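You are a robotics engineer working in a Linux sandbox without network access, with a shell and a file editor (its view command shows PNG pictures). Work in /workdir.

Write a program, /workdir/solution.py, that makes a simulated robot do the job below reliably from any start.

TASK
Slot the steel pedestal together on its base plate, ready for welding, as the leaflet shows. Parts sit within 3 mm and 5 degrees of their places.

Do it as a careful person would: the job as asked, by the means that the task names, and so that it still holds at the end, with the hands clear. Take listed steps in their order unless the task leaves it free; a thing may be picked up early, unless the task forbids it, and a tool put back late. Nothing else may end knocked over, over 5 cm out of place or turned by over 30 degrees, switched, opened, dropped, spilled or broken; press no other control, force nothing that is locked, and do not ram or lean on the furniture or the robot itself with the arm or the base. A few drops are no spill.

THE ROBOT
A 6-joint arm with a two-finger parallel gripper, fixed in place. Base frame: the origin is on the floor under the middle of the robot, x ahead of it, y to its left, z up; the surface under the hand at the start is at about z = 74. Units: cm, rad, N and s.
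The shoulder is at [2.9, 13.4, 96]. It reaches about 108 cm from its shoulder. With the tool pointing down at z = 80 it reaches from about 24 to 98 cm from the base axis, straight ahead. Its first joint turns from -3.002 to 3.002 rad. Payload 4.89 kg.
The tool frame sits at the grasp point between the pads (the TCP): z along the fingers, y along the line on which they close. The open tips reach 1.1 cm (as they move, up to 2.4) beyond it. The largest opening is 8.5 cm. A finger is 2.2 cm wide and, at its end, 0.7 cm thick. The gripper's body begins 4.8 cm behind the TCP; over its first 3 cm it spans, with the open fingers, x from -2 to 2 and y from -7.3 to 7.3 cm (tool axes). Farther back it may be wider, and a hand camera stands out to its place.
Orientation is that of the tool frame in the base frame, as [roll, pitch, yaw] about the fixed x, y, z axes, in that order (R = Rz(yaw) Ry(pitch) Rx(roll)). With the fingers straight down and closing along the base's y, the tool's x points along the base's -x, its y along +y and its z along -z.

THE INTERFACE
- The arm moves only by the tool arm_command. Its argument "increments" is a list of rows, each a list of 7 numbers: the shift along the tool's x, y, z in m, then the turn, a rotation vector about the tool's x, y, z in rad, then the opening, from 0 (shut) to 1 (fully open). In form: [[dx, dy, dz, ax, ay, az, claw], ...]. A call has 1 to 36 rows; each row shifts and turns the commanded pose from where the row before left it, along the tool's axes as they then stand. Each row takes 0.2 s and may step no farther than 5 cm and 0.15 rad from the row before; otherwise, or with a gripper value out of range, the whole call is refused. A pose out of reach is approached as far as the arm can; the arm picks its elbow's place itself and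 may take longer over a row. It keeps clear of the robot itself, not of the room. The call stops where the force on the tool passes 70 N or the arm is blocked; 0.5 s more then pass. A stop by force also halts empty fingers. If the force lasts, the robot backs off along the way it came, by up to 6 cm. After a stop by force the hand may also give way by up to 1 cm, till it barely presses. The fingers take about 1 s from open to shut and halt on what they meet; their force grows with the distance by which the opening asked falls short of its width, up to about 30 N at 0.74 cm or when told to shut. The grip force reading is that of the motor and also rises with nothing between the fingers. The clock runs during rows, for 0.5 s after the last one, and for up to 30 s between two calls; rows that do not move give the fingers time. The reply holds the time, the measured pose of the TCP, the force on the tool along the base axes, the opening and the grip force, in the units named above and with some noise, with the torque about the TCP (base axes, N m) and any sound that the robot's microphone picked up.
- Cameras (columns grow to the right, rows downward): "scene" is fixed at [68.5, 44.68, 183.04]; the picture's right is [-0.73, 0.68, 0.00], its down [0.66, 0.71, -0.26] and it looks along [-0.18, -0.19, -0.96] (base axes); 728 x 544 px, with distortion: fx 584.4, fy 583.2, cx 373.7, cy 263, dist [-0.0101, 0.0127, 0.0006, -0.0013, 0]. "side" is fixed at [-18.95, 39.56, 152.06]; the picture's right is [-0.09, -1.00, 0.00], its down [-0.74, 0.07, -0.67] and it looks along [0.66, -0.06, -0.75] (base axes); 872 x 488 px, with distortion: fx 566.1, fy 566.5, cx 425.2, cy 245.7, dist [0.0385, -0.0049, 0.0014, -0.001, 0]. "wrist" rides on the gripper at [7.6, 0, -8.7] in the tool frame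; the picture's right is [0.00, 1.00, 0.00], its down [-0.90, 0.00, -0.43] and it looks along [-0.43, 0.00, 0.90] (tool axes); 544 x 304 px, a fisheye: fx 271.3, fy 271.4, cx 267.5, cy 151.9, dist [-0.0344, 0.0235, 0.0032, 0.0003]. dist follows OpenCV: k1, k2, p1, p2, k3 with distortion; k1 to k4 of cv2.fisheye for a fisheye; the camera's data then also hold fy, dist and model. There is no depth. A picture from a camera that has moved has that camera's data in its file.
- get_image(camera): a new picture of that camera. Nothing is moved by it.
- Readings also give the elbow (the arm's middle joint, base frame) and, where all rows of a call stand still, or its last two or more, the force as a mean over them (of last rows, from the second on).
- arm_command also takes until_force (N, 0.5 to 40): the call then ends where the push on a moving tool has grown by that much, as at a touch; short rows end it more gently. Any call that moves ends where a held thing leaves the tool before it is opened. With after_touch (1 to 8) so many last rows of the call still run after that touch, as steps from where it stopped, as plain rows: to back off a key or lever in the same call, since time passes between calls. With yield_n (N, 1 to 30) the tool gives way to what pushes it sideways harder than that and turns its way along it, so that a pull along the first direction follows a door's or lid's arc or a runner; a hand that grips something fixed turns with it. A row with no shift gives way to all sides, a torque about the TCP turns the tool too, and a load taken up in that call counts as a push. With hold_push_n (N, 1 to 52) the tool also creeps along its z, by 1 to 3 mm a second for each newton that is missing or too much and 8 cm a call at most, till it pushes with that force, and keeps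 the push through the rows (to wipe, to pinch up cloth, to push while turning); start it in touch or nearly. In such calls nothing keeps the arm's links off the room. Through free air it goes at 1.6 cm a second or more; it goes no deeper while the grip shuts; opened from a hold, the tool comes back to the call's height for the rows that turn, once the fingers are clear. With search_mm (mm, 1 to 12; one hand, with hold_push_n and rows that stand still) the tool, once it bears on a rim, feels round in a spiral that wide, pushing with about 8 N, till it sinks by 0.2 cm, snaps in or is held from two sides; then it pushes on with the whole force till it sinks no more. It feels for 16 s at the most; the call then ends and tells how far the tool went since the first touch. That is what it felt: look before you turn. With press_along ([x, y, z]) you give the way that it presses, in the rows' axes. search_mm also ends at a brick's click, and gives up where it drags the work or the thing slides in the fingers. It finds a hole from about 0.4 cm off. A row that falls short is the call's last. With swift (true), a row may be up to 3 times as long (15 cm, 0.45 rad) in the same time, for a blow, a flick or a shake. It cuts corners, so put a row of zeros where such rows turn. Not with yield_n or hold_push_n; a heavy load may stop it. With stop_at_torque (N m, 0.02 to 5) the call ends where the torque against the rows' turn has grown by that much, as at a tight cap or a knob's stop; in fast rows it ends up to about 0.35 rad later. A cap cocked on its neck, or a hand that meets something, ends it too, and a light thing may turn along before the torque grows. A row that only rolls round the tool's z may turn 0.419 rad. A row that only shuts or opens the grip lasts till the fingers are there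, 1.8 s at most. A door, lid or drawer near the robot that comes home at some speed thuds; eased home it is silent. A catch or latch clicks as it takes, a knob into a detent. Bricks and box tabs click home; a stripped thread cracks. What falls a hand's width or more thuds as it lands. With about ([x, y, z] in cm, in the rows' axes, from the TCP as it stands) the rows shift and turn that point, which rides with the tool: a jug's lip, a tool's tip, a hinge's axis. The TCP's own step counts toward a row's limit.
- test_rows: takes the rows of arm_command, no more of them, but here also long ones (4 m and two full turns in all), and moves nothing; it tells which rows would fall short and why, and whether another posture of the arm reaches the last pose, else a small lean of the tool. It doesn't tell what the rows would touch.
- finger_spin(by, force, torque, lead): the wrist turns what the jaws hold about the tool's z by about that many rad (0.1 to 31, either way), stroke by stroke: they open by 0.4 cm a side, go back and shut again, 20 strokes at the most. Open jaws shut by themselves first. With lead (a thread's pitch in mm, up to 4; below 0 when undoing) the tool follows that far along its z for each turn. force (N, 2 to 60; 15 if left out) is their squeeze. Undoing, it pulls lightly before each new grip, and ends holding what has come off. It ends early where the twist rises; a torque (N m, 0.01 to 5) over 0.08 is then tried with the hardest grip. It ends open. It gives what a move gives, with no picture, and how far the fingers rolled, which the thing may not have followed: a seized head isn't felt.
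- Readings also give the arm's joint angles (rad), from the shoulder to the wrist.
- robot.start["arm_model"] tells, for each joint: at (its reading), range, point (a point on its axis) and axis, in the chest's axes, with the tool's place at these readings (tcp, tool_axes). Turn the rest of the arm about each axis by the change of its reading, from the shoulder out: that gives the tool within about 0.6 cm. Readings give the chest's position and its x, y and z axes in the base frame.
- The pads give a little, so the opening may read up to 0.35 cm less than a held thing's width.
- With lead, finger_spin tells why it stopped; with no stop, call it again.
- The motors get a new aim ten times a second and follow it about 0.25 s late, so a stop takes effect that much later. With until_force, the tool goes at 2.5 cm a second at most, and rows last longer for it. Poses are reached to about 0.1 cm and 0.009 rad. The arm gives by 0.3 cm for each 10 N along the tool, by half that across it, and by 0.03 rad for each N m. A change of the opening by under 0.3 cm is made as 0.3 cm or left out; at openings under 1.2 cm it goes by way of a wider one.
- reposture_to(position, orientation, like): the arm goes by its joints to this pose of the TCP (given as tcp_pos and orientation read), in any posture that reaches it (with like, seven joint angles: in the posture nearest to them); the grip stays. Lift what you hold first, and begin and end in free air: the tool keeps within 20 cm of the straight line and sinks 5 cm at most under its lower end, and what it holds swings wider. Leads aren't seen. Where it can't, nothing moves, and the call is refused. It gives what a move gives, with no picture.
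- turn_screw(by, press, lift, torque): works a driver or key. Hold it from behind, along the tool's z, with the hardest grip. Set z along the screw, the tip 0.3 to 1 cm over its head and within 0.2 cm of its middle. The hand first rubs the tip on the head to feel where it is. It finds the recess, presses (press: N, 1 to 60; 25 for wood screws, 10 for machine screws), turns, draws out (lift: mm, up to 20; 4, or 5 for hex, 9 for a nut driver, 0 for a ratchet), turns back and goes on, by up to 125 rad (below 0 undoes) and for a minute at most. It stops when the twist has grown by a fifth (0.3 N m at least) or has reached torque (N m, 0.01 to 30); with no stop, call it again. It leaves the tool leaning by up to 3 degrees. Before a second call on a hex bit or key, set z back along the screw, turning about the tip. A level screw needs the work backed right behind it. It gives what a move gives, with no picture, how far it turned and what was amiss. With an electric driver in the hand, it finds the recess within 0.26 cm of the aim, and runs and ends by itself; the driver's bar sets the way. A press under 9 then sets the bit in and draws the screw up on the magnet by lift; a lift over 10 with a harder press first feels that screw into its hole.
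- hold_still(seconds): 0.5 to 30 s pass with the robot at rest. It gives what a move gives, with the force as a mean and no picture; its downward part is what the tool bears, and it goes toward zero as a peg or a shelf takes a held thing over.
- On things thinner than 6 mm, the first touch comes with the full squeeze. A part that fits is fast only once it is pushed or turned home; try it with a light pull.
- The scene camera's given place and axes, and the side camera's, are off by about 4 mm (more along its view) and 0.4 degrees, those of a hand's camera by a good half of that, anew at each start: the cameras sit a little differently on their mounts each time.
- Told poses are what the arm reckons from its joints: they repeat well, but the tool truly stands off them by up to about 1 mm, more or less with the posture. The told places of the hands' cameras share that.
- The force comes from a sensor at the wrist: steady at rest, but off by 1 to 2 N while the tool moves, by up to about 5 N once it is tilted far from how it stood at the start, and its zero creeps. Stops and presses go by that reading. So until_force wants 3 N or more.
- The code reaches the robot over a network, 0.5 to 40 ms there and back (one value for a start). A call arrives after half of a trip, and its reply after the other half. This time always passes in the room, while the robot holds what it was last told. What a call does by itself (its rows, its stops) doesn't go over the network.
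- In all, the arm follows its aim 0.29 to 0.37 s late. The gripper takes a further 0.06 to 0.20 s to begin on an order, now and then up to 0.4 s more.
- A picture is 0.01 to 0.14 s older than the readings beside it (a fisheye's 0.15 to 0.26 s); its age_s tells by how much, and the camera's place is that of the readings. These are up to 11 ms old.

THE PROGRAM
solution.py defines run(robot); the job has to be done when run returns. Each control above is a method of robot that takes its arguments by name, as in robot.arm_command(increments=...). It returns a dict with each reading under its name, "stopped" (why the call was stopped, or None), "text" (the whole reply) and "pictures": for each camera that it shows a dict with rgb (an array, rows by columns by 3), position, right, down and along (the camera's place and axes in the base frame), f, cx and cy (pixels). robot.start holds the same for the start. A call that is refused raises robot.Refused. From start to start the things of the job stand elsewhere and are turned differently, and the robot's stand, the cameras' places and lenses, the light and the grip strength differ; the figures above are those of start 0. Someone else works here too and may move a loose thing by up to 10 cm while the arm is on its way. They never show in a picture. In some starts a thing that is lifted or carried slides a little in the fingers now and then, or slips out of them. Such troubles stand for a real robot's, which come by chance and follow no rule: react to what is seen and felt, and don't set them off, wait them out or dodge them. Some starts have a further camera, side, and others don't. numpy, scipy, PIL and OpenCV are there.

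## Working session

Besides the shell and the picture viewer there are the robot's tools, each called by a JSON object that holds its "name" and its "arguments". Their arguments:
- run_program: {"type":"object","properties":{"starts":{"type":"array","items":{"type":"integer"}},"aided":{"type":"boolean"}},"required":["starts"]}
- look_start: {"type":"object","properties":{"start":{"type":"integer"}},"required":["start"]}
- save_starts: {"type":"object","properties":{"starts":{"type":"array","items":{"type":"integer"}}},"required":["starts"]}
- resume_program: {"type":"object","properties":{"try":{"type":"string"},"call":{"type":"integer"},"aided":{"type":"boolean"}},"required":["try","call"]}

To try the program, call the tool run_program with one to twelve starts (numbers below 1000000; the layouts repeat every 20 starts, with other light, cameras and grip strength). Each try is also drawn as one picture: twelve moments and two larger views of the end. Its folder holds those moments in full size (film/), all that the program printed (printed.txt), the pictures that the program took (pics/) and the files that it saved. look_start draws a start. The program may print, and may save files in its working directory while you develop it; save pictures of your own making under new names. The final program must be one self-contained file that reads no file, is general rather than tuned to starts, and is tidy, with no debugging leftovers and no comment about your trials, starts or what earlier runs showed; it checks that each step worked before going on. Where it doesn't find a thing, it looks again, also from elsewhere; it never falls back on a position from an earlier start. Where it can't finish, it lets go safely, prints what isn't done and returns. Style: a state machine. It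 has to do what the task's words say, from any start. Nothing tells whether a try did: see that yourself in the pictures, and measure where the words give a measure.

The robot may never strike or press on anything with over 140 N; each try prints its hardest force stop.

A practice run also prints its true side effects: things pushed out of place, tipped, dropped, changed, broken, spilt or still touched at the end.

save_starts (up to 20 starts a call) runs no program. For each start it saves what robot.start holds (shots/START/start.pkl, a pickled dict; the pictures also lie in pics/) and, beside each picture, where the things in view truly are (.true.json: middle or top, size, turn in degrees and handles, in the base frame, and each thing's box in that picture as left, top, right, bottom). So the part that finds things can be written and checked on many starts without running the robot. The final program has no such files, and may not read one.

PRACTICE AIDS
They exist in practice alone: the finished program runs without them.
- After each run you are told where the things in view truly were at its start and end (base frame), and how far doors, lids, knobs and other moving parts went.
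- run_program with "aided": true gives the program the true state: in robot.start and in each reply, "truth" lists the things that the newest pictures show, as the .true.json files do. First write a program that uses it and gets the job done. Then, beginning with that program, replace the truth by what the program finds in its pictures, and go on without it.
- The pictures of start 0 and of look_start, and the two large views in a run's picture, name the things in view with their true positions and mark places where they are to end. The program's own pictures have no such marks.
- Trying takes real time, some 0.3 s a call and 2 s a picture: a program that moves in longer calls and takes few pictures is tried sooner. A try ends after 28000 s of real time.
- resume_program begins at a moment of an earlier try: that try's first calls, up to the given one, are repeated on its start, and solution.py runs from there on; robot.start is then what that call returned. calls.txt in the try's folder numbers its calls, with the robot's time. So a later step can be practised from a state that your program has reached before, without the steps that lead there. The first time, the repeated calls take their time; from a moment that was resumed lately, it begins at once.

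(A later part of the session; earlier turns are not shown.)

{"name": "run_program", "arguments": {"starts": [157,158,159,160,161,162,163,164,165,166,167,168], "aided": true}}

```text
start 157: the program ran to its end; ended at 1313 s after 658 calls; force stops 1, the hardest at 70 N; side effects: none; picture: runs/050_start157/film.png
truly, at the start (base frame, cm): long web middle [20.5, 64.4, 77.7], turned -45.0 degrees; long web middle [17.0, 60.8, 77.7], turned -45.0 degrees; cross rib middle [57.6, 27.2, 76.9], turned -45.0 degrees; cross rib middle [54.1, 23.7, 76.9], turned -45.0 degrees; cross rib middle [50.6, 20.2, 76.9], turned -45.0 degrees; end plate middle [8.5, 59.4, 77.4], turned -45.0 degrees; end plate middle [15.5, 52.3, 77.4], turned -45.0 degrees; slotted top plate middle [48.4, 11.0, 76.6], turned -45.0 degrees; wide bush middle [62.8, -0.4, 75.2], turned -19.0 degrees; wide bush middle [76.1, 16.4, 75.2], turned -52.0 degrees; lifting lug middle [4.6, 54.1, 76.8], turned -45.0 degrees; lifting lug middle [10.2, 48.4, 76.8], turned -45.0 degrees; corner boss middle [30.5, 26.5, 75.2], turned 13.0 degrees; corner boss middle [67.5, 7.4, 75.2], turned -12.0 degrees; corner boss middle [66.2, 28.8, 75.2], turned 62.0 degrees; corner boss middle [35.6, 21.1, 75.2], turned 36.0 degrees
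truly, at the end (base frame, cm): long web middle [34.0, 38.3, 77.3], turned -45.0 degrees; long web middle [36.9, 41.1, 77.3], turned -45.0 degrees; cross rib middle [39.4, 35.8, 77.5], turned 46.0 degrees; cross rib middle [35.5, 39.7, 77.5], turned 45.0 degrees; cross rib middle [31.5, 43.5, 77.5], turned 45.0 degrees; end plate middle [41.0, 34.2, 77.0], turned -135.0 degrees; end plate middle [29.9, 45.1, 77.0], turned -134.0 degrees; slotted top plate middle [35.4, 39.7, 80.2], turned -45.0 degrees; wide bush middle [37.4, 37.8, 80.8], turned 32.0 degrees; wide bush middle [33.5, 41.6, 80.8], turned -13.0 degrees; lifting lug middle [40.4, 34.8, 81.9], turned -135.0 degrees; lifting lug middle [30.5, 44.7, 81.9], turned -135.0 degrees; corner boss middle [13.0, -9.9, 5.6], turned -52.0 degrees; corner boss middle [67.5, 7.4, 75.2], turned -12.0 degrees; corner boss middle [66.2, 28.8, 75.2], turned 62.0 degrees; corner boss middle [35.6, 21.1, 75.2], turned 36.0 degrees
NOTE search aborted
END real 1792 s; calls 658 pics 172 left ['corner boss', 'corner boss', 'corner boss', 'corner boss']

start 158: the program ran to its end; ended at 1668 s after 865 calls; force stops 0; side effects: none; picture: runs/050_start158/film.png
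truly, at the start (base frame, cm): long web middle [41.7, 71.4, 77.7], turned -45.0 degrees; long web middle [38.2, 67.9, 77.7], turned -45.0 degrees; cross rib middle [78.8, 34.3, 76.9], turned -45.0 degrees; cross rib middle [75.3, 30.8, 76.9], turned -45.0 degrees; cross rib middle [71.8, 27.2, 76.9], turned -45.0 degrees; end plate middle [29.7, 66.5, 77.4], turned -45.0 degrees; end plate middle [36.8, 59.4, 77.4], turned -45.0 degrees; slotted top plate middle [69.7, 18.0, 76.6], turned -45.0 degrees; wide bush middle [90.2, 13.3, 75.2], turned -174.0 degrees; wide bush middle [54.4, 22.4, 75.2], turned 136.0 degrees; lifting lug middle [25.8, 61.2, 76.8], turned -45.0 degrees; lifting lug middle [31.5, 55.5, 76.8], turned -45.0 degrees; corner boss middle [95.9, 32.4, 75.2], turned -142.0 degrees; corner boss middle [65.2, 11.2, 75.2], turned 17.0 degrees; corner boss middle [81.7, 3.0, 75.2], turned 85.0 degrees; corner boss middle [61.0, 29.5, 75.2], turned -53.0 degrees
truly, at the end (base frame, cm): long web middle [55.2, 45.2, 77.3], turned 135.0 degrees; long web middle [58.0, 48.1, 77.3], turned -45.0 degrees; cross rib middle [60.5, 42.7, 77.5], turned 45.0 degrees; cross rib middle [52.8, 50.5, 77.5], turned 45.0 degrees; cross rib middle [56.7, 46.6, 77.5], turned -135.0 degrees; end plate middle [62.1, 41.1, 77.0], turned -135.0 degrees; end plate middle [51.1, 52.1, 77.0], turned -135.0 degrees; slotted top plate middle [56.6, 46.6, 80.2], turned -45.0 degrees; wide bush middle [58.6, 44.7, 80.8], turned -145.0 degrees; wide bush middle [54.7, 48.6, 80.8], turned 154.0 degrees; lifting lug middle [61.6, 41.7, 81.9], turned -135.0 degrees; lifting lug middle [51.7, 51.6, 81.9], turned -135.0 degrees; corner boss middle [60.3, 35.7, 75.3], turned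 -138.0 degrees; corner boss middle [45.7, 50.3, 75.3], turned 57.0 degrees; corner boss middle [67.6, 43.0, 75.3], turned 115.0 degrees; corner boss middle [53.0, 57.6, 75.3], turned 25.0 degrees
END real 1968 s; calls 865 pics 158 left []

start 159: the program ran to its end; ended at 809 s after 351 calls; force stops 0; side effects: none; picture: runs/050_start159/film.png
truly, at the start (base frame, cm): long web middle [27.6, 64.4, 77.7], turned -45.0 degrees; long web middle [24.0, 60.8, 77.7], turned -45.0 degrees; cross rib middle [64.7, 27.2, 76.9], turned -45.0 degrees; cross rib middle [61.2, 23.7, 76.9], turned -45.0 degrees; cross rib middle [57.6, 20.2, 76.9], turned -45.0 degrees; end plate middle [15.5, 59.4, 77.4], turned -45.0 degrees; end plate middle [22.6, 52.3, 77.4], turned -45.0 degrees; slotted top plate middle [55.5, 11.0, 76.6], turned -45.0 degrees; wide bush middle [51.4, 44.9, 75.2], turned 41.0 degrees; wide bush middle [77.2, 35.1, 75.2], turned -169.0 degrees; lifting lug middle [11.7, 54.1, 76.8], turned -45.0 degrees; lifting lug middle [17.3, 48.4, 76.8], turned -45.0 degrees; corner boss middle [49.7, 5.3, 75.2], turned 100.0 degrees; corner boss middle [81.3, 10.8, 75.2], turned -133.0 degrees; corner boss middle [58.2, 39.0, 75.2], turned 166.0 degrees; corner boss middle [79.6, 6.0, 75.2], turned 156.0 degrees
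truly, at the end (base frame, cm): long web middle [41.0, 38.2, 77.3], turned -45.0 degrees; long web middle [43.8, 41.0, 77.3], turned -45.0 degrees; cross rib middle [42.5, 47.5, 78.6], turned 45.0 degrees; cross rib middle [42.4, 39.6, 77.5], turned 45.0 degrees; cross rib middle [46.3, 35.7, 77.5], turned 45.0 degrees; end plate middle [15.5, 59.4, 77.4], turned -45.0 degrees; end plate middle [22.6, 52.3, 77.4], turned -45.0 degrees; slotted top plate middle [55.5, 11.0, 76.6], turned -45.0 degrees; wide bush middle [51.4, 44.9, 75.2], turned 41.0 degrees; wide bush middle [77.2, 35.1, 75.2], turned -169.0 degrees; lifting lug middle [11.7, 54.1, 76.8], turned -45.0 degrees; lifting lug middle [17.3, 48.4, 76.8], turned -45.0 degrees; corner boss middle [49.7, 5.3, 75.2], turned 100.0 degrees; corner boss middle [81.3, 10.8, 75.2], turned -133.0 degrees; corner boss middle [58.2, 39.0, 75.2], turned 166.0 degrees; corner boss middle [79.6, 6.0, 75.2], turned 156.0 degrees
NOTE search aborted
END real 1222 s; calls 351 pics 134 left ['cross rib', 'end plate', 'end plate', 'top plate', 'wide bush', 'wide bush', 'lifting l

start 160: the program ran to its end; ended at 1318 s after 725 calls; force stops 0; side effects: none; picture: runs/050_start160/film.png
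truly, at the start (base frame, cm): long web middle [31.1, 60.8, 77.7], turned -45.0 degrees; long web middle [27.6, 57.3, 77.7], turned -45.0 degrees; cross rib middle [68.2, 23.7, 76.9], turned -45.0 degrees; cross rib middle [64.7, 20.2, 76.9], turned -45.0 degrees; cross rib middle [61.2, 16.6, 76.9], turned -45.0 degrees; end plate middle [19.1, 55.9, 77.4], turned -45.0 degrees; end plate middle [26.2, 48.8, 77.4], turned -45.0 degrees; slotted top plate middle [59.0, 7.4, 76.6], turned -45.0 degrees; wide bush middle [40.1, 27.2, 75.2], turned -39.0 degrees; wide bush middle [86.4, 7.1, 75.2], turned -88.0 degrees; lifting lug middle [15.2, 50.6, 76.8], turned -45.0 degrees; lifting lug middle [20.9, 44.9, 76.8], turned -45.0 degrees; corner boss middle [71.1, 5.9, 75.7], turned 56.0 degrees; corner boss middle [80.8, 6.1, 75.2], turned -143.0 degrees; corner boss middle [85.6, 30.2, 75.2], turned 44.0 degrees; corner boss middle [50.5, 5.0, 75.2], turned -39.0 degrees
truly, at the end (base frame, cm): long web middle [44.5, 34.7, 77.3], turned -45.0 degrees; long web middle [47.4, 37.5, 77.3], turned -45.0 degrees; cross rib middle [42.1, 40.0, 77.5], turned 45.0 degrees; cross rib middle [46.0, 36.1, 77.5], turned 45.0 degrees; cross rib middle [49.8, 32.2, 77.5], turned 45.0 degrees; end plate middle [51.5, 30.6, 77.0], turned -135.0 degrees; end plate middle [40.5, 41.6, 77.0], turned -135.0 degrees; slotted top plate middle [46.0, 36.1, 80.2], turned -45.0 degrees; wide bush middle [48.0, 34.1, 80.8], turned -39.0 degrees; wide bush middle [44.1, 38.0, 80.8], turned -15.0 degrees; lifting lug middle [50.9, 31.1, 81.9], turned -135.0 degrees; lifting lug middle [41.1, 41.0, 81.9], turned -135.0 degrees; corner boss middle [42.4, 47.0, 75.3], turned 106.0 degrees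; corner boss middle [35.0, 39.6, 75.3], turned -101.0 degrees; corner boss middle [57.0, 32.5, 75.3], turned 29.0 degrees; corner boss middle [49.6, 25.1, 75.3], turned 20.0 degrees
END real 1638 s; calls 725 pics 169 left []

start 161: the program ran to its end; ended at 1099 s after 612 calls; force stops 0; side effects: none; picture: runs/050_start161/film.png
truly, at the start (base frame, cm): long web middle [31.1, 67.9, 77.7], turned -45.0 degrees; long web middle [27.6, 64.4, 77.7], turned -45.0 degrees; cross rib middle [68.2, 30.8, 76.9], turned -45.0 degrees; cross rib middle [64.7, 27.2, 76.9], turned -45.0 degrees; cross rib middle [61.2, 23.7, 76.9], turned -45.0 degrees; end plate middle [19.1, 62.9, 77.4], turned -45.0 degrees; end plate middle [26.2, 55.9, 77.4], turned -45.0 degrees; slotted top plate middle [59.0, 14.5, 76.6], turned -45.0 degrees; wide bush middle [86.4, 31.6, 75.2], turned -49.0 degrees; wide bush middle [84.5, 24.7, 75.2], turned 63.0 degrees; lifting lug middle [15.2, 57.6, 76.8], turned -45.0 degrees; lifting lug middle [20.8, 52.0, 76.8], turned -45.0 degrees; corner boss middle [62.8, 37.1, 75.2], turned -129.0 degrees; corner boss middle [56.0, 6.9, 75.2], turned 64.0 degrees; corner boss middle [70.1, 46.6, 75.2], turned -121.0 degrees; corner boss middle [76.3, 5.5, 75.2], turned 17.0 degrees
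truly, at the end (base frame, cm): long web middle [44.5, 41.7, 77.3], turned -45.0 degrees; long web middle [47.4, 44.5, 77.3], turned -45.0 degrees; cross rib middle [42.1, 47.0, 77.5], turned -135.0 degrees; cross rib middle [46.0, 43.2, 77.5], turned 45.0 degrees; cross rib middle [49.8, 39.3, 77.5], turned -135.0 degrees; end plate middle [51.4, 37.7, 77.0], turned -135.0 degrees; end plate middle [40.4, 48.7, 77.0], turned -135.0 degrees; slotted top plate middle [45.9, 43.2, 80.2], turned -45.0 degrees; wide bush middle [47.9, 41.3, 80.8], turned -28.0 degrees; wide bush middle [44.0, 45.1, 80.8], turned 86.0 degrees; lifting lug middle [50.9, 38.2, 81.9], turned -135.0 degrees; lifting lug middle [41.0, 48.1, 81.9], turned -135.0 degrees; corner boss middle [35.0, 46.7, 75.3], turned -107.0 degrees; corner boss middle [42.3, 54.1, 75.3], turned 115.0 degrees; corner boss middle [56.9, 39.6, 75.3], turned -121.0 degrees; corner boss middle [49.6, 32.2, 75.3], turned 65.0 degrees
END real 1454 s; calls 612 pics 126 left []

start 162: the program ran to its end; ended at 1012 s after 560 calls; force stops 0; side effects: none; picture: runs/050_start162/film.png
truly, at the start (base frame, cm): long web middle [31.1, 60.8, 77.7], turned -45.0 degrees; long web middle [27.6, 57.3, 77.7], turned -45.0 degrees; cross rib middle [68.2, 23.7, 76.9], turned -45.0 degrees; cross rib middle [64.7, 20.2, 76.9], turned -45.0 degrees; cross rib middle [61.2, 16.6, 76.9], turned -45.0 degrees; end plate middle [19.1, 55.9, 77.4], turned -45.0 degrees; end plate middle [26.2, 48.8, 77.4], turned -45.0 degrees; slotted top plate middle [59.0, 7.4, 76.6], turned -45.0 degrees; wide bush middle [52.0, 49.1, 75.2], turned 174.0 degrees; wide bush middle [82.2, 30.6, 75.2],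 turned -117.0 degrees; lifting lug middle [15.2, 50.6, 76.8], turned -45.0 degrees; lifting lug middle [20.9, 44.9, 76.8], turned -45.0 degrees; corner boss middle [39.4, 25.8, 75.2], turned -24.0 degrees; corner boss middle [84.3, 11.5, 75.2], turned 65.0 degrees; corner boss middle [53.7, 2.0, 75.2], turned -159.0 degrees; corner boss middle [69.5, 31.7, 75.2], turned -105.0 degrees
truly, at the end (base frame, cm): long web middle [44.5, 34.7, 77.3], turned -45.0 degrees; long web middle [47.4, 37.5, 77.3], turned -45.0 degrees; cross rib middle [42.1, 40.0, 77.5], turned 45.0 degrees; cross rib middle [46.0, 36.1, 77.5], turned 45.0 degrees; cross rib middle [49.9, 32.2, 77.5], turned 45.0 degrees; end plate middle [51.5, 30.6, 77.0], turned -135.0 degrees; end plate middle [40.5, 41.5, 77.0], turned -135.0 degrees; slotted top plate middle [45.9, 36.1, 80.2], turned -45.0 degrees; wide bush middle [47.9, 34.2, 80.8], turned 164.0 degrees; wide bush middle [44.0, 38.1, 80.8], turned -95.0 degrees; lifting lug middle [50.9, 31.1, 81.9], turned -135.0 degrees; lifting lug middle [41.0, 41.0, 81.9], turned -135.0 degrees; corner boss middle [35.0, 39.7, 75.3], turned -6.0 degrees; corner boss middle [56.9, 32.5, 75.3], turned 88.0 degrees; corner boss middle [49.6, 25.1, 75.3], turned -116.0 degrees; corner boss middle [42.3, 47.0, 75.3], turned -92.0 degrees
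END real 1357 s; calls 560 pics 121 left []

start 163: the program ran to its end; ended at 1409 s after 729 calls; force stops 0; side effects: none; picture: runs/050_start163/film.png
truly, at the start (base frame, cm): long web middle [31.1, 67.9, 77.7], turned -45.0 degrees; long web middle [27.6, 64.4, 77.7], turned -45.0 degrees; cross rib middle [68.2, 30.8, 76.9], turned -45.0 degrees; cross rib middle [64.7, 27.2, 76.9], turned -45.0 degrees; cross rib middle [61.2, 23.7, 76.9], turned -45.0 degrees; end plate middle [19.1, 62.9, 77.4], turned -45.0 degrees; end plate middle [26.2, 55.9, 77.4], turned -45.0 degrees; slotted top plate middle [59.0, 14.5, 76.6], turned -45.0 degrees; wide bush middle [46.4, 26.5, 75.2], turned 55.0 degrees; wide bush middle [91.8, 19.4, 75.2], turned 125.0 degrees; lifting lug middle [15.2, 57.6, 76.8], turned -45.0 degrees; lifting lug middle [20.8, 52.0, 76.8], turned -45.0 degrees; corner boss middle [83.8, 30.2, 75.2], turned 40.0 degrees; corner boss middle [87.3, 27.5, 75.2], turned 75.0 degrees; corner boss middle [78.2, 42.6, 75.2], turned 54.0 degrees; corner boss middle [69.3, 3.0, 75.2], turned 110.0 degrees
truly, at the end (base frame, cm): long web middle [44.6, 41.7, 77.3], turned -45.0 degrees; long web middle [47.4, 44.5, 77.3], turned -45.0 degrees; cross rib middle [42.1, 47.1, 77.5], turned 45.0 degrees; cross rib middle [46.0, 43.2, 77.5], turned 45.0 degrees; cross rib middle [49.9, 39.2, 77.5], turned -135.0 degrees; end plate middle [51.5, 37.6, 77.0], turned -135.0 degrees; end plate middle [40.4, 48.6, 77.0], turned -135.0 degrees; slotted top plate middle [46.0, 43.1, 80.2], turned -45.0 degrees; wide bush middle [44.1, 45.0, 80.8], turned 74.0 degrees; wide bush middle [47.9, 41.2, 80.8], turned 156.0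 degrees; lifting lug middle [50.9, 38.2, 81.9], turned -135.0 degrees; lifting lug middle [41.1, 48.0, 81.9], turned -135.0 degrees; corner boss middle [49.6, 32.2, 75.3], turned -33.0 degrees; corner boss middle [42.3, 54.1, 75.3], turned 43.0 degrees; corner boss middle [56.9, 39.6, 75.3], turned 74.0 degrees; corner boss middle [35.0, 46.8, 75.3], turned 158.0 degrees
END real 1610 s; calls 729 pics 168 left []

start 164: the program ran to its end; ended at 953 s after 543 calls; force stops 0; side effects: none; picture: runs/050_start164/film.png
truly, at the start (base frame, cm): long web middle [31.1, 75.0, 77.7], turned -45.0 degrees; long web middle [27.6, 71.4, 77.7], turned -45.0 degrees; cross rib middle [68.2, 37.8, 76.9], turned -45.0 degrees; cross rib middle [64.7, 34.3, 76.9], turned -45.0 degrees; cross rib middle [61.2, 30.8, 76.9], turned -45.0 degrees; end plate middle [19.1, 70.0, 77.4], turned -45.0 degrees; end plate middle [26.2, 62.9, 77.4], turned -45.0 degrees; slotted top plate middle [59.0, 21.6, 76.6], turned -45.0 degrees; wide bush middle [56.1, 11.5, 75.2], turned 18.0 degrees; wide bush middle [41.8, 30.4, 75.2], turned -35.0 degrees; lifting lug middle [15.2, 64.7, 76.8], turned -45.0 degrees; lifting lug middle [20.9, 59.0, 76.8], turned -45.0 degrees; corner boss middle [70.2, 6.8, 75.2], turned 51.0 degrees; corner boss middle [88.1, 39.3, 75.2], turned -145.0 degrees; corner boss middle [45.9, 26.5, 75.2], turned -1.0 degrees; corner boss middle [43.7, 37.4, 75.2], turned 92.0 degrees
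truly, at the end (base frame, cm): long web middle [44.6, 48.8, 77.3], turned -45.0 degrees; long web middle [47.4, 51.6, 77.3], turned -45.0 degrees; cross rib middle [42.1, 54.1, 77.5], turned 45.0 degrees; cross rib middle [46.0, 50.2, 77.5], turned 45.0 degrees; cross rib middle [49.9, 46.3, 77.5], turned 45.0 degrees; end plate middle [40.5, 55.7, 77.0], turned -135.0 degrees; end plate middle [51.5, 44.7, 77.0], turned -135.0 degrees; slotted top plate middle [46.0, 50.2, 80.2], turned -45.0 degrees; wide bush middle [47.9, 48.3, 80.8], turned 60.0 degrees; wide bush middle [44.0, 52.2, 80.8], turned -15.0 degrees; lifting lug middle [50.9, 45.2, 81.9], turned -135.0 degrees; lifting lug middle [41.0, 55.2, 81.9], turned -135.0 degrees; corner boss middle [42.4, 61.2, 75.3], turned 111.0 degrees; corner boss middle [49.6, 39.2, 75.3], turned -143.0 degrees; corner boss middle [35.0, 53.8, 75.3], turned 29.0 degrees; corner boss middle [57.0, 46.6, 75.3], turned 91.0 degrees
END real 1208 s; calls 543 pics 113 left []

start 165: the program ran to its end; ended at 1165 s after 602 calls; force stops 0; side effects: none; picture: runs/050_start165/film.png
truly, at the start (base frame, cm): long web middle [38.2, 60.8, 77.7], turned -45.0 degrees; long web middle [34.6, 57.3, 77.7], turned -45.0 degrees; cross rib middle [75.3, 23.7, 76.9], turned -45.0 degrees; cross rib middle [71.8, 20.2, 76.9], turned -45.0 degrees; cross rib middle [68.2, 16.6, 76.9], turned -45.0 degrees; end plate middle [26.2, 55.9, 77.4], turned -45.0 degrees; end plate middle [33.2, 48.8, 77.4], turned -45.0 degrees; slotted top plate middle [66.1, 7.4, 76.6], turned -45.0 degrees; wide bush middle [80.5, 27.2, 75.2], turned -40.0 degrees; wide bush middle [54.1, 8.4, 75.2], turned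 -90.0 degrees; lifting lug middle [22.3, 50.6, 76.8], turned -45.0 degrees; lifting lug middle [27.9, 44.9, 76.8], turned -45.0 degrees; corner boss middle [92.9, 15.3, 75.2], turned -144.0 degrees; corner boss middle [62.8, 1.9, 75.2], turned 26.0 degrees; corner boss middle [88.7, 20.9, 75.2], turned -19.0 degrees; corner boss middle [78.9, -0.7, 75.2], turned -141.0 degrees
truly, at the end (base frame, cm): long web middle [49.4, 31.4, 75.2], turned -46.0 degrees; long web middle [54.5, 37.6, 77.3], turned -45.0 degrees; cross rib middle [49.2, 40.1, 77.7], turned 45.0 degrees; cross rib middle [53.1, 36.2, 77.7], turned 45.0 degrees; cross rib middle [56.9, 32.4, 77.7], turned 41.0 degrees; end plate middle [47.5, 41.6, 77.0], turned -135.0 degrees; end plate middle [58.5, 30.6, 77.0], turned -135.0 degrees; slotted top plate middle [49.4, 32.5, 78.6], turned 46.0 degrees; wide bush middle [80.5, 27.2, 75.2], turned -40.0 degrees; wide bush middle [54.1, 8.4, 75.2], turned -90.0 degrees; lifting lug middle [22.3, 50.6, 76.8], turned -45.0 degrees; lifting lug middle [27.9, 44.9, 76.8], turned -45.0 degrees; corner boss middle [92.9, 15.3, 75.2], turned -144.0 degrees; corner boss middle [62.8, 1.9, 75.2], turned 26.0 degrees; corner boss middle [88.7, 20.9, 75.2], turned -19.0 degrees; corner boss middle [78.9, -0.7, 75.2], turned -141.0 degrees
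END real 1562 s; calls 602 pics 95 left ['top plate', 'wide bush', 'wide bush', 'lifting lug', 'lifting lug', 'corner boss', 'corn

start 166: the program ran to its end; ended at 1265 s after 628 calls; force stops 0; side effects: none; picture: runs/050_start166/film.png
truly, at the start (base frame, cm): long web middle [31.1, 60.8, 77.7], turned -45.0 degrees; long web middle [27.6, 57.3, 77.7], turned -45.0 degrees; cross rib middle [68.2, 23.7, 76.9], turned -45.0 degrees; cross rib middle [64.7, 20.2, 76.9], turned -45.0 degrees; cross rib middle [61.2, 16.6, 76.9], turned -45.0 degrees; end plate middle [19.1, 55.9, 77.4], turned -45.0 degrees; end plate middle [26.2, 48.8, 77.4], turned -45.0 degrees; slotted top plate middle [59.0, 7.4, 76.6], turned -45.0 degrees; wide bush middle [80.5, 2.2, 75.2], turned 57.0 degrees; wide bush middle [70.5, 30.3, 75.2], turned -144.0 degrees; lifting lug middle [15.2, 50.6, 76.8], turned -45.0 degrees; lifting lug middle [20.9, 44.9, 76.8], turned -45.0 degrees; corner boss middle [77.2, 30.3, 75.2], turned -113.0 degrees; corner boss middle [81.6, 20.4, 75.2], turned 40.0 degrees; corner boss middle [55.4, 25.0, 75.2], turned -33.0 degrees; corner boss middle [82.0, -3.2, 75.2], turned 33.0 degrees
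truly, at the end (base frame, cm): long web middle [47.4, 37.5, 77.3], turned -45.0 degrees; long web middle [44.5, 34.7, 77.3], turned -45.0 degrees; cross rib middle [42.1, 40.0, 77.5], turned 45.0 degrees; cross rib middle [46.0, 36.1, 77.5], turned 45.0 degrees; cross rib middle [49.9, 32.2, 77.5], turned 45.0 degrees; end plate middle [51.5, 30.6, 77.0], turned -135.0 degrees; end plate middle [40.5, 41.6, 77.0], turned -135.0 degrees; slotted top plate middle [46.0, 36.1, 80.2], turned -45.0 degrees; wide bush middle [48.0, 34.2, 80.8], turned 98.0 degrees; wide bush middle [44.1, 38.1, 80.8], turned -124.0 degrees; lifting lug middle [51.0, 31.2, 81.9], turned -135.0 degrees; lifting lug middle [41.1, 41.1, 81.9], turned -135.0 degrees; corner boss middle [42.4, 47.0, 75.3], turned -83.0 degrees; corner boss middle [35.0, 39.7, 75.3], turned 70.0 degrees; corner boss middle [49.6, 25.1, 75.3], turned -26.0 degrees; corner boss middle [57.0, 32.5, 75.3], turned 62.0 degrees
END real 1680 s; calls 628 pics 135 left []

start 167: the program ran to its end; ended at 1158 s after 674 calls; force stops 0; side effects: none; picture: runs/050_start167/film.png
truly, at the start (base frame, cm): long web middle [34.6, 57.3, 77.7], turned -45.0 degrees; long web middle [31.1, 53.7, 77.7], turned -45.0 degrees; cross rib middle [71.8, 20.2, 76.9], turned -45.0 degrees; cross rib middle [68.2, 16.6, 76.9], turned -45.0 degrees; cross rib middle [64.7, 13.1, 76.9], turned -45.0 degrees; end plate middle [22.6, 52.3, 77.4], turned -45.0 degrees; end plate middle [29.7, 45.3, 77.4], turned -45.0 degrees; slotted top plate middle [62.6, 3.9, 76.6], turned -45.0 degrees; wide bush middle [84.6, 5.2, 75.2], turned 136.0 degrees; wide bush middle [37.3, 24.3, 75.2], turned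 -55.0 degrees; lifting lug middle [18.7, 47.0, 76.8], turned -45.0 degrees; lifting lug middle [24.4, 41.4, 76.8], turned -45.0 degrees; corner boss middle [84.7, 22.1, 75.2], turned -147.0 degrees; corner boss middle [88.7, 0.0, 75.2], turned 146.0 degrees; corner boss middle [46.4, 11.8, 75.2], turned -7.0 degrees; corner boss middle [46.0, 20.3, 75.2], turned -55.0 degrees
truly, at the end (base frame, cm): long web middle [48.1, 31.1, 77.3], turned -45.0 degrees; long web middle [51.0, 33.9, 77.3], turned -45.0 degrees; cross rib middle [45.7, 36.5, 77.5], turned 45.0 degrees; cross rib middle [49.5, 32.6, 77.5], turned 45.0 degrees; cross rib middle [53.4, 28.7, 77.5], turned 45.0 degrees; end plate middle [55.0, 27.0, 77.0], turned -135.0 degrees; end plate middle [44.0, 38.0, 77.0], turned -135.0 degrees; slotted top plate middle [49.5, 32.5, 80.2], turned -45.0 degrees; wide bush middle [47.6, 34.5, 80.8], turned 168.0 degrees; wide bush middle [51.5, 30.6, 80.8], turned -12.0 degrees; lifting lug middle [54.4, 27.6, 81.9], turned -135.0 degrees; lifting lug middle [44.6, 37.5, 81.9], turned -135.0 degrees; corner boss middle [53.1, 21.6, 75.3], turned -108.0 degrees; corner boss middle [38.5, 36.1, 75.3], turned -171.0 degrees; corner boss middle [45.9, 43.5, 75.3], turned 39.0 degrees; corner boss middle [60.5, 29.0, 75.3], turned -48.0 degrees
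END real 1482 s; calls 674 pics 111 left []

start 168: the program ran to its end; ended at 1100 s after 582 calls; force stops 0; side effects: none; picture: runs/050_start168/film.png
truly, at the start (base frame, cm): long web middle [27.6, 71.4, 77.7], turned -45.0 degrees; long web middle [24.0, 67.9, 77.7], turned -45.0 degrees; cross rib middle [64.7, 34.3, 76.9], turned -45.0 degrees; cross rib middle [61.2, 30.8, 76.9], turned -45.0 degrees; cross rib middle [57.6, 27.2, 76.9], turned -45.0 degrees; end plate middle [15.6, 66.5, 77.4], turned -45.0 degrees; end plate middle [22.6, 59.4, 77.4], turned -45.0 degrees; slotted top plate middle [55.5, 18.0, 76.6], turned -45.0 degrees; wide bush middle [84.9, 16.8, 75.2], turned 91.0 degrees; wide bush middle [68.7, 37.0, 75.2], turned -24.0 degrees; lifting lug middle [11.7, 61.2, 76.8], turned -45.0 degrees; lifting lug middle [17.3, 55.5, 76.8], turned -45.0 degrees; corner boss middle [63.6, 47.0, 75.2], turned 98.0 degrees; corner boss middle [42.6, 21.9, 75.2], turned 92.0 degrees; corner boss middle [67.0, 8.2, 75.2], turned -118.0 degrees; corner boss middle [77.8, 31.0, 75.2], turned -131.0 degrees
truly, at the end (base frame, cm): long web middle [41.0, 45.3, 77.3], turned -45.0 degrees; long web middle [43.8, 48.1, 77.3], turned -45.0 degrees; cross rib middle [38.5, 50.6, 77.5], turned 45.0 degrees; cross rib middle [42.4, 46.7, 77.5], turned 45.0 degrees; cross rib middle [46.3, 42.8, 77.5], turned 45.0 degrees; end plate middle [36.9, 52.2, 77.0], turned -135.0 degrees; end plate middle [47.9, 41.2, 77.0], turned -135.0 degrees; slotted top plate middle [42.4, 46.7, 80.2], turned -45.0 degrees; wide bush middle [44.4, 44.8, 80.8], turned 119.0 degrees; wide bush middle [40.5, 48.6, 80.8], turned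 -6.0 degrees; lifting lug middle [47.4, 41.7, 81.9], turned -135.0 degrees; lifting lug middle [37.5, 51.6, 81.9], turned -135.0 degrees; corner boss middle [31.5, 50.2, 75.3], turned 125.0 degrees; corner boss middle [46.0, 35.7, 75.3], turned 114.0 degrees; corner boss middle [53.4, 43.1, 75.3], turned -86.0 degrees; corner boss middle [38.8, 57.7, 75.3], turned -88.0 degrees
END real 1480 s; calls 582 pics 138 left []
```

```bash
cd /workdir; for s in 157 159 165; do python3 sm.py 050_start$s | cut -c1-160 | head -50; done
```

```text
##### 050_start157 w1 w1(sl2.0) r1 r1 r1 p1 p1 p6[0.01,0.17] b1 b1 l6[0.0,0.18] l1 | scans 46 exam 24 base ['([-0.06, 0.07], 0.5)'] maxF 13.8 left ['corner boss
  222 NOTE injected drop of top plate at row 13/20
  230   found top plate [0.24, -11.02, 0.25] [7.0, -0.0, -0.0] err [-0.06, -0.04, -0.12] tilt 0
  231   plan  lean 0 w 5.6 to [0.02, 0.01, 6.25] roll 0.0
  238 trouble: the part is not between the fingers
  244   found top plate [0.26, -11.02, 0.25] [7.6, -0.0, -0.0] err [-0.01, -0.11, -0.12] tilt 0
  245   plan  lean 0 w 5.6 to [0.02, 0.01, 6.25] roll 0.0
  251    [265] t=529.8  at [-3.5, -11.53, 2.84] F [-1.2, -0.6, 3.2] M [-0.03, -0.04, -0.01] w 0.
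  252 trouble: the part is not between the fingers
  258   found top plate [0.31, -10.99, 0.25] [7.9, -0.0, 0.0] err [0.01, -0.07, -0.12] tilt 0
  259   plan  lean 0 w 5.6 to [0.02, 0.01, 6.25] roll 0.0
  266 NOTE injected drop of top plate at row 6/10
  279   found top plate [-3.76, -9.1, 0.8] [1.2, -0.1, 11.4] err [-0.09, -0.06, -0.08] tilt 11
  280   plan  lean 11 w 5.6 to [0.02, 0.01, 6.25] roll 0.0
  377 NOTE injected drop of lifting lug at row 12/23
  385   found lifting lug [4.87, -11.52, 0.2] [128.4, 0.0, 90.0] err [-0.03, 0.03, -0.07] tilt 90
  386   plan  lean 0 w 3.8 to [40.9, -10.0, 1.6] roll 90.0
  394 trouble: stopped in row 10: the held thing left the tool; the commanded pose is now the me
  413   found lifting lug [20.74, -10.94, 1.6] [109.5, -0.0, 90.0] err [-0.05, 0.02, -0.07] tilt 90
  414   plan  lean 0 w 3.0 to [40.9, -10.0, 1.6] roll 90.0
  430   found lifting lug [40.91, -10.09, 1.6] [89.4, -0.0, 90.0] err [-0.0, 0.02, -0.07] tilt 90
  431   plan scoop lean 90 w 0.4 to [6.94, 0.12, 7.9] roll 0.0
  616 NOTE search aborted
##### 050_start159 w1 w1 r1 r1 | scans 37 exam 24 base [] maxF 2.0 left ['cross rib', 'end plate', 'end plate', 'top plate', 'w
  172 NOTE injected drop of cross rib at row 18/25
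  180   found cross rib [-5.6, 11.18, 3.03] [91.1, 6.1, 0.2] err [0.06, 0.13, 0.05] tilt 6
  181   plan  lean 6 w 0.4 to [-5.5, -0.0, 3.5] roll 0.0
  188 NOTE injected drop of cross rib at row 5/11
  355 NOTE search aborted
##### 050_start165 w1 w1 r17(sl0.25)[0.04,-0.01] r5(sl0.22)[-0.01,-0.01] r6(sl0.17)[0.02,0.08] p1 p1 p29(sl0.39)[0.02,0.34]FAIL | scans 22 exam 11 base [] maxF 
  107 NOTE injected drop of cross rib at row 16/18
  182   found cross rib [5.95, 0.09, 5.92] [99.6, 0.0, -0.0] err [0.01, 0.02, -0.01] tilt 1
  183   plan  lean 0 w 0.4 to [5.5, -0.0, 3.5] roll 0.0
  295 NOTE injected drop of end plate at row 1/18
  303   found end plate [-22.27, -2.08, 1.6] [178.6, -0.0, 90.0] err [0.01, 0.0, 0.01] tilt 90
  304   plan  lean 0 w 5.9 to [24.4, -9.65, 3.1] roll 90.0
  320   found end plate [24.39, -9.85, 3.1] [-179.8, -0.0, 90.0] err [0.1, -0.08, 0.01] tilt 90
  321   plan scoop lean 90 w 0.4 to [7.77, -0.0, 3.05] roll 0.0
  428 == put_aside top plate call 598 t=1151.9 w=5.6
```

```bash
cd /workdir; sed -n 60,135p runs/050_start165/full.txt | cut -c1-200; sed -n 182,215p runs/050_start165/full.txt | cut -c1-200;  tail -12 runs/050_start165/full.txt | cut -c1-200
```

```text
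   [67] pic wrist tcp [38.17, 12.33, 13.48] 
     find ('corner boss', [36.4, 13.8, 0.7], 'corner boss [35.97, 14.5, 1.25] ypr [-4.7, 0.0, -0.0]', 'TRUE-exp [0.04, -0.03, -0.04] at [36.01, 14.47, 1.21] yaw -19.0 tilt 0')
     plan ('long web [-28.0, 2.0, 3.7] ypr [0.0, 0.0, 0.0]', ('', 'pick', '[-28.0, 2.0, 5.6] lean 0 twist -84', 'w', 0.4, 'tips', [0.0, 0.0, -3.2], 'to', 'long web [0.0, 2.0, 3.3] ypr [0.0, 0.0, 0.0]'
== approach long web call 68 t=113.2 w=8.48
   [70] pic wrist tcp [-28.06, 1.97, 10.16] TRUE-exp [0.02, -0.05, 0.01] at [-27.98, 1.95, 3.71] yaw -45.0 tilt 0
     fit_edges ([0.094, -0.001, 0.0, -0.001, -0.0, -0.0], 0.83)
== grasp long web call 70 t=123.4 w=1.92
   [75] t=130.1 5 at [-28.02, 2.02, 5.65] F [-0.2, 0.2, 0.4] M [-0.02, -0.04, 0.01] w 1.92 | None
== carry long web call 77 t=133.4 w=0.4
   [79] pic wrist tcp [-0.03, 2.0, 9.36] TRUE-exp [0.12, 0.02, -0.0] at [0.09, 2.02, 7.41] yaw -45.0 tilt 0
     fit_edges ([-0.018, -0.009, 0.0, 0.0], 0.98)
== insert long web call 79 t=138.4 w=0.4
   [81] t=144.3 5 at [0.54, 2.68, 6.14] F [0.3, 0.4, -1.2] M [-0.06, 0.04, 0.01] w 0.4 | r 19: F
   [85] t=150.3 5 at [-0.01, 2.0, 5.24] F [0.5, -0.5, -1.4] M [0.07, 0.06, 0.01] w 0.4 | r 10: F
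     PROBE long web True off [-0.01, -0.0, -0.01] touches 1 slide -0.01
== release long web call 85 t=150.3 w=0.4
   [86] t=152.0  at [-0.04, 2.0, 5.25] F [1.0, -0.8, 0.7] M [0.12, 0.14, 0.01] w 1.28 | None
   [87] t=153.4  at [-0.05, 1.99, 9.25] F [0.3, 0.3, -0.3] M [-0.03, 0.05, -0.01] w 1.28 | None
== inspect  call 87 t=153.4 w=1.28
   [89] pic wrist tcp [-0.02, 2.06, 13.2] TRUE-exp [0.09, 0.02, 0.01] at [0.09, 2.02, 3.31] yaw -45.0 tilt 0
     fit_edges ([0.089, -0.027, -0.0, -0.003, -0.0, 0.0], 0.87)
     plan ('long web [-28.0, 7.0, 3.7] ypr [0.0, 0.0, 0.0]', ('', 'pick', '[-28.0, 7.0, 5.6] lean 0 twist -84', 'w', 0.4, 'tips', [0.0, 0.0, -3.2], 'to', 'long web [0.0, -2.0, 3.3] ypr [0.0, 0.0, 0.0]
== approach long web call 90 t=154.7 w=1.28
   [92] pic wrist tcp [-27.94, 7.11, 10.09] TRUE-exp [0.09, -0.03, 0.01] at [-27.91, 6.97, 3.71] yaw -45.0 tilt 0
     fit_edges ([0.046, -0.01, 0.0, -0.001, 0.0, 0.0], 0.8)
== grasp long web call 92 t=158.8 w=1.88
   [95] t=163.4 5 at [-28.03, 6.97, 5.58] F [0.6, -0.2, 0.7] M [0.03, 0.08, 0.02] w 1.88 | None
== carry long web call 97 t=166.8 w=0.4
   [99] pic wrist tcp [-0.09, -2.03, 9.29] TRUE-exp [0.08, 0.01, 0.01] at [0.02, -2.01, 7.41] yaw -45.0 tilt 0
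     fit_edges ([0.009, -0.019, -0.0, -0.002], 0.96)
== insert long web call 99 t=172.3 w=0.4
   [103] t=180.2 5 at [0.59, -2.61, 6.1] F [0.5, 0.1, -1.6] M [-0.01, 0.05, 0.02] w 0.4 | r 19: F
   [105] t=184.2 5 at [-0.01, -2.0, 5.21] F [0.7, -0.2, -1.9] M [0.03, 0.08, 0.01] w 0.4 | r 10: F
     PROBE long web True off [0.02, 0.0, 0.02] touches 1 slide 0.02
== release long web call 105 t=184.2 w=0.4
   [106] t=185.7  at [-0.01, -1.99, 5.21] F [0.8, 0.1, 0.5] M [-0.02, 0.09, 0.0] w 1.28 | None
   [107] t=187.1  at [-0.04, -1.97, 9.2] F [0.6, 0.1, 0.1] M [-0.01, 0.07, -0.02] w 1.28 | None
== inspect  call 107 t=187.1 w=1.28
   [109] pic wrist tcp [-0.04, -1.99, 13.19] TRUE-exp [0.02, -0.01, 0.01] at [0.02, -2.01, 3.31] yaw -45.0 tilt 0
     fit_edges ([0.071, 0.03, -0.0, -0.003, 0.0, 0.0], 0.86)
     plan ('cross rib [24.5, -3.0, 2.9] ypr [0.0, 0.0, 0.0]', ('', 'pick', '[24.5, -3.0, 4.6] lean 0 twist 48', 'w', 0.4, 'tips', [0.0, 0.0, -3.2], 'to', 'cross rib [5.5, -0.0, 3.5] ypr [90.0, 0.0, 0.
== approach cross rib call 110 t=188.4 w=1.28
   [112] pic wrist tcp [24.49, -2.97, 9.14] TRUE-exp [0.06, -0.07, 0.01] at [24.56, -3.07, 2.91] yaw -45.0 tilt 0
     fit_edges ([-0.354, 0.05, -0.0, -0.002, 0.0, -0.0], 0.86)
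== grasp cross rib call 112 t=195.6 w=1.88
   [114] t=199.1 5 at [24.49, -2.96, 4.64] F [0.6, -0.7, 1.1] M [0.1, 0.09, 0.0] w 1.88 | None
== carry cross rib call 116 t=202.4 w=0.4
NOTE injected drop of cross rib at row 16/18
   [118] t=209.0  at [5.51, -0.02, 13.48] F [0.4, -0.4, -0.2] M [0.03, 0.05, 0.01] w 0.0 | r 1: the held thing left the tool
trouble: stopped in row 1: the held thing left the tool
== recover cross rib call 118 t=209.0 w=0.0
== examine  call 120 t=212.1 w=1.0 lead 1.00 [5.5, -0.0, 0.7]
   [122] pic wrist tcp [3.69, -1.38, 14.37] 
   [124] pic wrist tcp [5.48, -2.32, 14.37] 
   [126] pic wrist tcp [7.33, -1.41, 14.34] 
     find ('cross rib', [5.5, -0.0, 0.7], None, 'TRUE-exp [0.45, 0.13, 7.71] at [5.96, 0.11, 5.91] yaw 55.0 tilt 1')
== examine  call 126 t=219.6 w=8.52 lead 1.00 [24.5, -3.0, 0.4]
   [128] pic wrist tcp [22.67, -4.45, 14.08] 
   [130] pic wrist tcp [24.51, -5.34, 14.11] 
   [132] pic wrist tcp [26.33, -4.4, 14.07] 
     find ('cross rib', [24.5, -3.0, 0.4], None, 'TRUE-exp [0.06, 5.02, 5.01] at [24.56, 2.02, 2.91] yaw -45.0 tilt 0')
== scan  call 132 t=240.5 w=8.52 lead 0.63 [2.0, 5.0, 0.7]
   [135] pic wrist tcp [2.0, 9.91, 18.11] 
     sightings ('cross rib', [(0.29, [7.0, -2.0], 0.0), (0.22, [5.0, 9.0], 0.0), (0.21, [5.0, 9.0], 0.0), (0.2, [11.0, 1.0], 0.0), (0.2, [11.0, 0.0], 0.0)])
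== scan  call 135 t=262.1 w=8.52 lead 0.63 [0.0, 0.0, 3.5]
   [137] pic wrist tcp [-0.07, -4.76, 20.92] 
     sightings ('cross rib', [(0.49, [6.0, -0.0], 0.0), (0.45, [7.0, -3.0], 0.0), (0.41, [7.0, -2.0], 0.0), (0.32, [-2.0, -3.0], 0.0), (0.31, [-4.0, -3.0], 0.0)])
== scan  call 137 t=269.5 w=8.52 lead 0.62 [0.0, 0.0, 6.2]
   [139] pic wrist tcp [0.02, -4.84, 23.62] 
     sightings ('cross rib', [(0.43, [6.0, -3.0], 0.0), (0.43, [6.0, -2.0], 0.0), (0.42, [6.0, -4.0], 0.0), (0.3, [-2.0, -4.0], 0.0), (0.29, [-4.0, -4.0], 0.0)])
== scan  call 139 t=271.8 w=8.52 lead 0.61 [2.0, -13.0, 0.7]
   [141] pic wrist tcp [1.94, -17.82, 18.2] 
     sightings ('cross rib', [(0.27, [13.0, -21.0], 1.6), (0.26, [7.0, -21.0], 1.6), (0.26, [11.0, -21.0], 1.6), (0.26, [-8.0, -8.0], 0.0), (0.25, [-8.0, -3.0], 0.0)])
== scan  call 141 t=274.8 w=8.52 lead 0.59 [24.0, 5.0, 0.7]
   [143] pic wrist tcp [23.99, 0.18, 18.11] 
     sightings ('cross rib', [(0.31, [24.0, 16.0], 0.0), (0.31, [24.0, 17.0], 0.0), (0.28, [23.0, 14.0], 0.0), (0.23, [13.0, -0.0], 0.0), (0.23, [33.0, -5.0], 1.6)])
     find ('cross rib', [6.4, -0.4, 3.5], 'cross rib [5.95, 0.09, 5.92] ypr [99.6, 0.0, -0.0]', 'TRUE-exp [0.01, 0.02, -0.01] at [5.96, 0.11, 5.91] yaw 55.0 tilt 1')
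     plan ('cross rib [5.95, 0.09, 5.92] ypr [99.6, 0.0, -0.0]', ('', 'pick', '[5.9, 0.1, 7.6] lean 0 twist -35', 'w', 0.4, 'tips', [0.0, 0.0, -3.2], 'to', 'cross rib [5.5, -0.0, 3.5] ypr [90.0, 0.0, 
== approach cross rib call 178 t=353.8 w=8.52
   [180] pic wrist tcp [5.92, 0.09, 12.1] TRUE-exp [0.01, 0.02, -0.01] at [5.96, 0.11, 5.91] yaw 55.0 tilt 1
     fit_edges ([-0.009, 0.034, 0.0, -0.001, 0.0, -0.0], 0.85)
== grasp cross rib call 180 t=366.4 w=1.84
   [182] t=369.9 5 at [5.92, 0.12, 7.61] F [-0.3, 0.0, 1.0] M [0.0, -0.07, 0.01] w 1.84 | None
== carry cross rib call 184 t=373.1 w=0.4
   [186] pic wrist tcp [5.47, 0.04, 13.34] TRUE-exp [-0.0, 0.04, -0.04] at [5.46, 0.04, 11.61] yaw 45.0 tilt 1
     fit_edges ([0.017, 0.006, 0.0, 0.0], 0.96)
== insert cross rib call 186 t=375.0 w=0.4
   [190] t=382.2 5 at [6.09, 0.65, 11.04] F [-0.2, 0.4, 0.8] M [-0.05, 0.01, 0.01] w 0.4 | r 15: F
   [193] t=388.6 5 at [5.54, 0.04, 8.53] F [0.4, 0.2, 0.1] M [-0.03, 0.07, 0.03] w 0.4 | r 17: F
   [194] t=390.3 14 at [5.56, 0.07, 8.44] F [0.4, -0.3, -1.2] M [0.07, -0.01, 0.01] w 0.4 | r 6: F
   [198] t=401.4 5 at [5.49, 0.03, 8.45] F [0.4, 0.3, 0.3] M [0.07, -0.06, -0.01] w 0.4 | r 30: F
   [199] t=403.0 14 at [5.53, -0.03, 8.36] F [-0.1, 0.6, -0.6] M [0.04, -0.11, 0.0] w 0.4 | r 6: F
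   [202] t=410.3 5 at [5.48, 0.05, 10.88] F [0.1, 0.1, -0.1] M [-0.04, 0.04, 0.03] w 0.4 | r 16: F
   [203] t=412.1 14 at [5.51, 0.07, 10.61] F [-0.4, -0.4, -1.4] M [0.05, -0.07, 0.0] w 0.4 | r 6: F
   [208] t=424.7 5 at [6.12, 0.62, 10.35] F [-0.2, 0.0, 0.3] M [-0.01, -0.02, 0.01] w 0.4 | r 31: F
   [213] t=438.4 5 at [5.58, 0.14, 8.63] F [0.3, -0.1, -1.7] M [0.01, 0.02, 0.01] w 0.4 | None
   [214] t=440.0 5 at [5.54, 0.07, 7.98] F [0.6, -0.3, 0.7] M [0.06, -0.01, 0.0] w 0.4 | r 6: F
   [215] t=441.7 14 at [5.58, 0.11, 7.94] F [0.3, -0.7, 0.2] M [0.14, -0.11, 0.02] w 0.4 | r 6: F
   [219] t=452.6 5 at [5.52, 0.02, 7.97] F [-0.3, 0.0, 0.7] M [0.0, -0.05, 0.01] w 0.4 | r 29: F
   [220] t=454.3 14 at [5.5, 0.03, 7.92] F [0.3, 0.4, 2.0] M [0.07, -0.09, 0.01] w 0.4 | r 6: F
   [223] t=464.2 5 at [5.49, 0.2, 7.92] F [-0.9, -0.4, 0.9] M [0.09, -0.16, 0.02] w 0.4 | r 30: F
   [224] t=465.9 14 at [5.49, 0.15, 7.89] F [0.6, -1.1, 1.1] M [0.05, -0.03, 0.0] w 0.4 | r 6: F
   [229] t=477.9 5 at [5.49, 0.04, 7.93] F [0.1, -0.6, 1.1] M [0.06, -0.01, 0.02] w 0.4 | r 29: F
   [230] t=479.5 14 at [5.48, 0.05, 7.89] F [1.2, -0.9, 1.7] M [0.03, -0.06, -0.02] w 0.4 | r 6: F
   [233] t=489.4 5 at [5.59, 0.04, 7.93] F [0.4, -0.7, 0.5] M [0.11, 0.02, 0.02] w 0.4 | r 29: F
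   [234] t=491.0 14 at [5.52, 0.03, 7.82] F [0.3, -0.2, 0.1] M [0.07, -0.05, 0.01] w 0.4 | r 6: F
   [239] t=500.9 5 at [6.14, 0.67, 10.21] F [0.3, -0.6, -0.1] M [0.06, 0.02, 0.0] w 0.4 | r 18: F
   [242] t=510.4 5 at [5.56, 0.05, 7.82] F [0.4, -0.1, 0.9] M [0.04, -0.01, 0.02] w 0.4 | r 29: F
   [243] t=512.2 14 at [5.53, -0.01, 7.74] F [0.0, -0.9, -1.1] M [0.12, -0.03, 0.01] w 0.4 | r 6: F
   [246] t=519.6 5 at [5.42, 0.02, 10.27] F [-0.3, -0.3, 0.4] M [0.05, -0.07, 0.01] w 0.4 | r 17: F
   [595] t=1145.5 14 at [1.67, 0.27, 7.82] F [0.3, -0.6, -2.1] M [0.0, 0.09, 0.04] w 5.6 | r 6: F
     PROBE top plate False off [0.02, 0.34, 0.39] touches 29 slide 0.39
   [598] pic wrist tcp [-0.03, -3.02, 19.97] TRUE-exp [0.03, -0.08, -0.1] at [-0.05, -4.77, 18.71] yaw 45.0 tilt 1
== put_aside top plate call 598 t=1151.9 w=5.6
== finish top plate call 598 t=1151.9 w=5.6
   [599] t=1159.9 4 at [0.04, -3.03, 9.24] F [-0.1, -0.4, -3.0] M [0.1, -0.08, 0.03] w 5.6 | None
   [600] t=1161.8 4 at [-0.01, -3.05, 8.04] F [0.4, -0.1, -3.8] M [0.05, -0.03, 0.0] w 5.6 | r 7: F
not done: 1 x top plate not seen in place
not done: 2 x wide bush not seen in place
not done: 2 x lifting lug not seen in place
not done: 4 x corner boss not seen in place
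END real 1562 s; calls 602 pics 95 left ['top plate', 'wide bush', 'wide bush', 'lifting lug', 'lifting lug', 'corner boss', 'corner boss', 'corner boss', 'corner boss']
```

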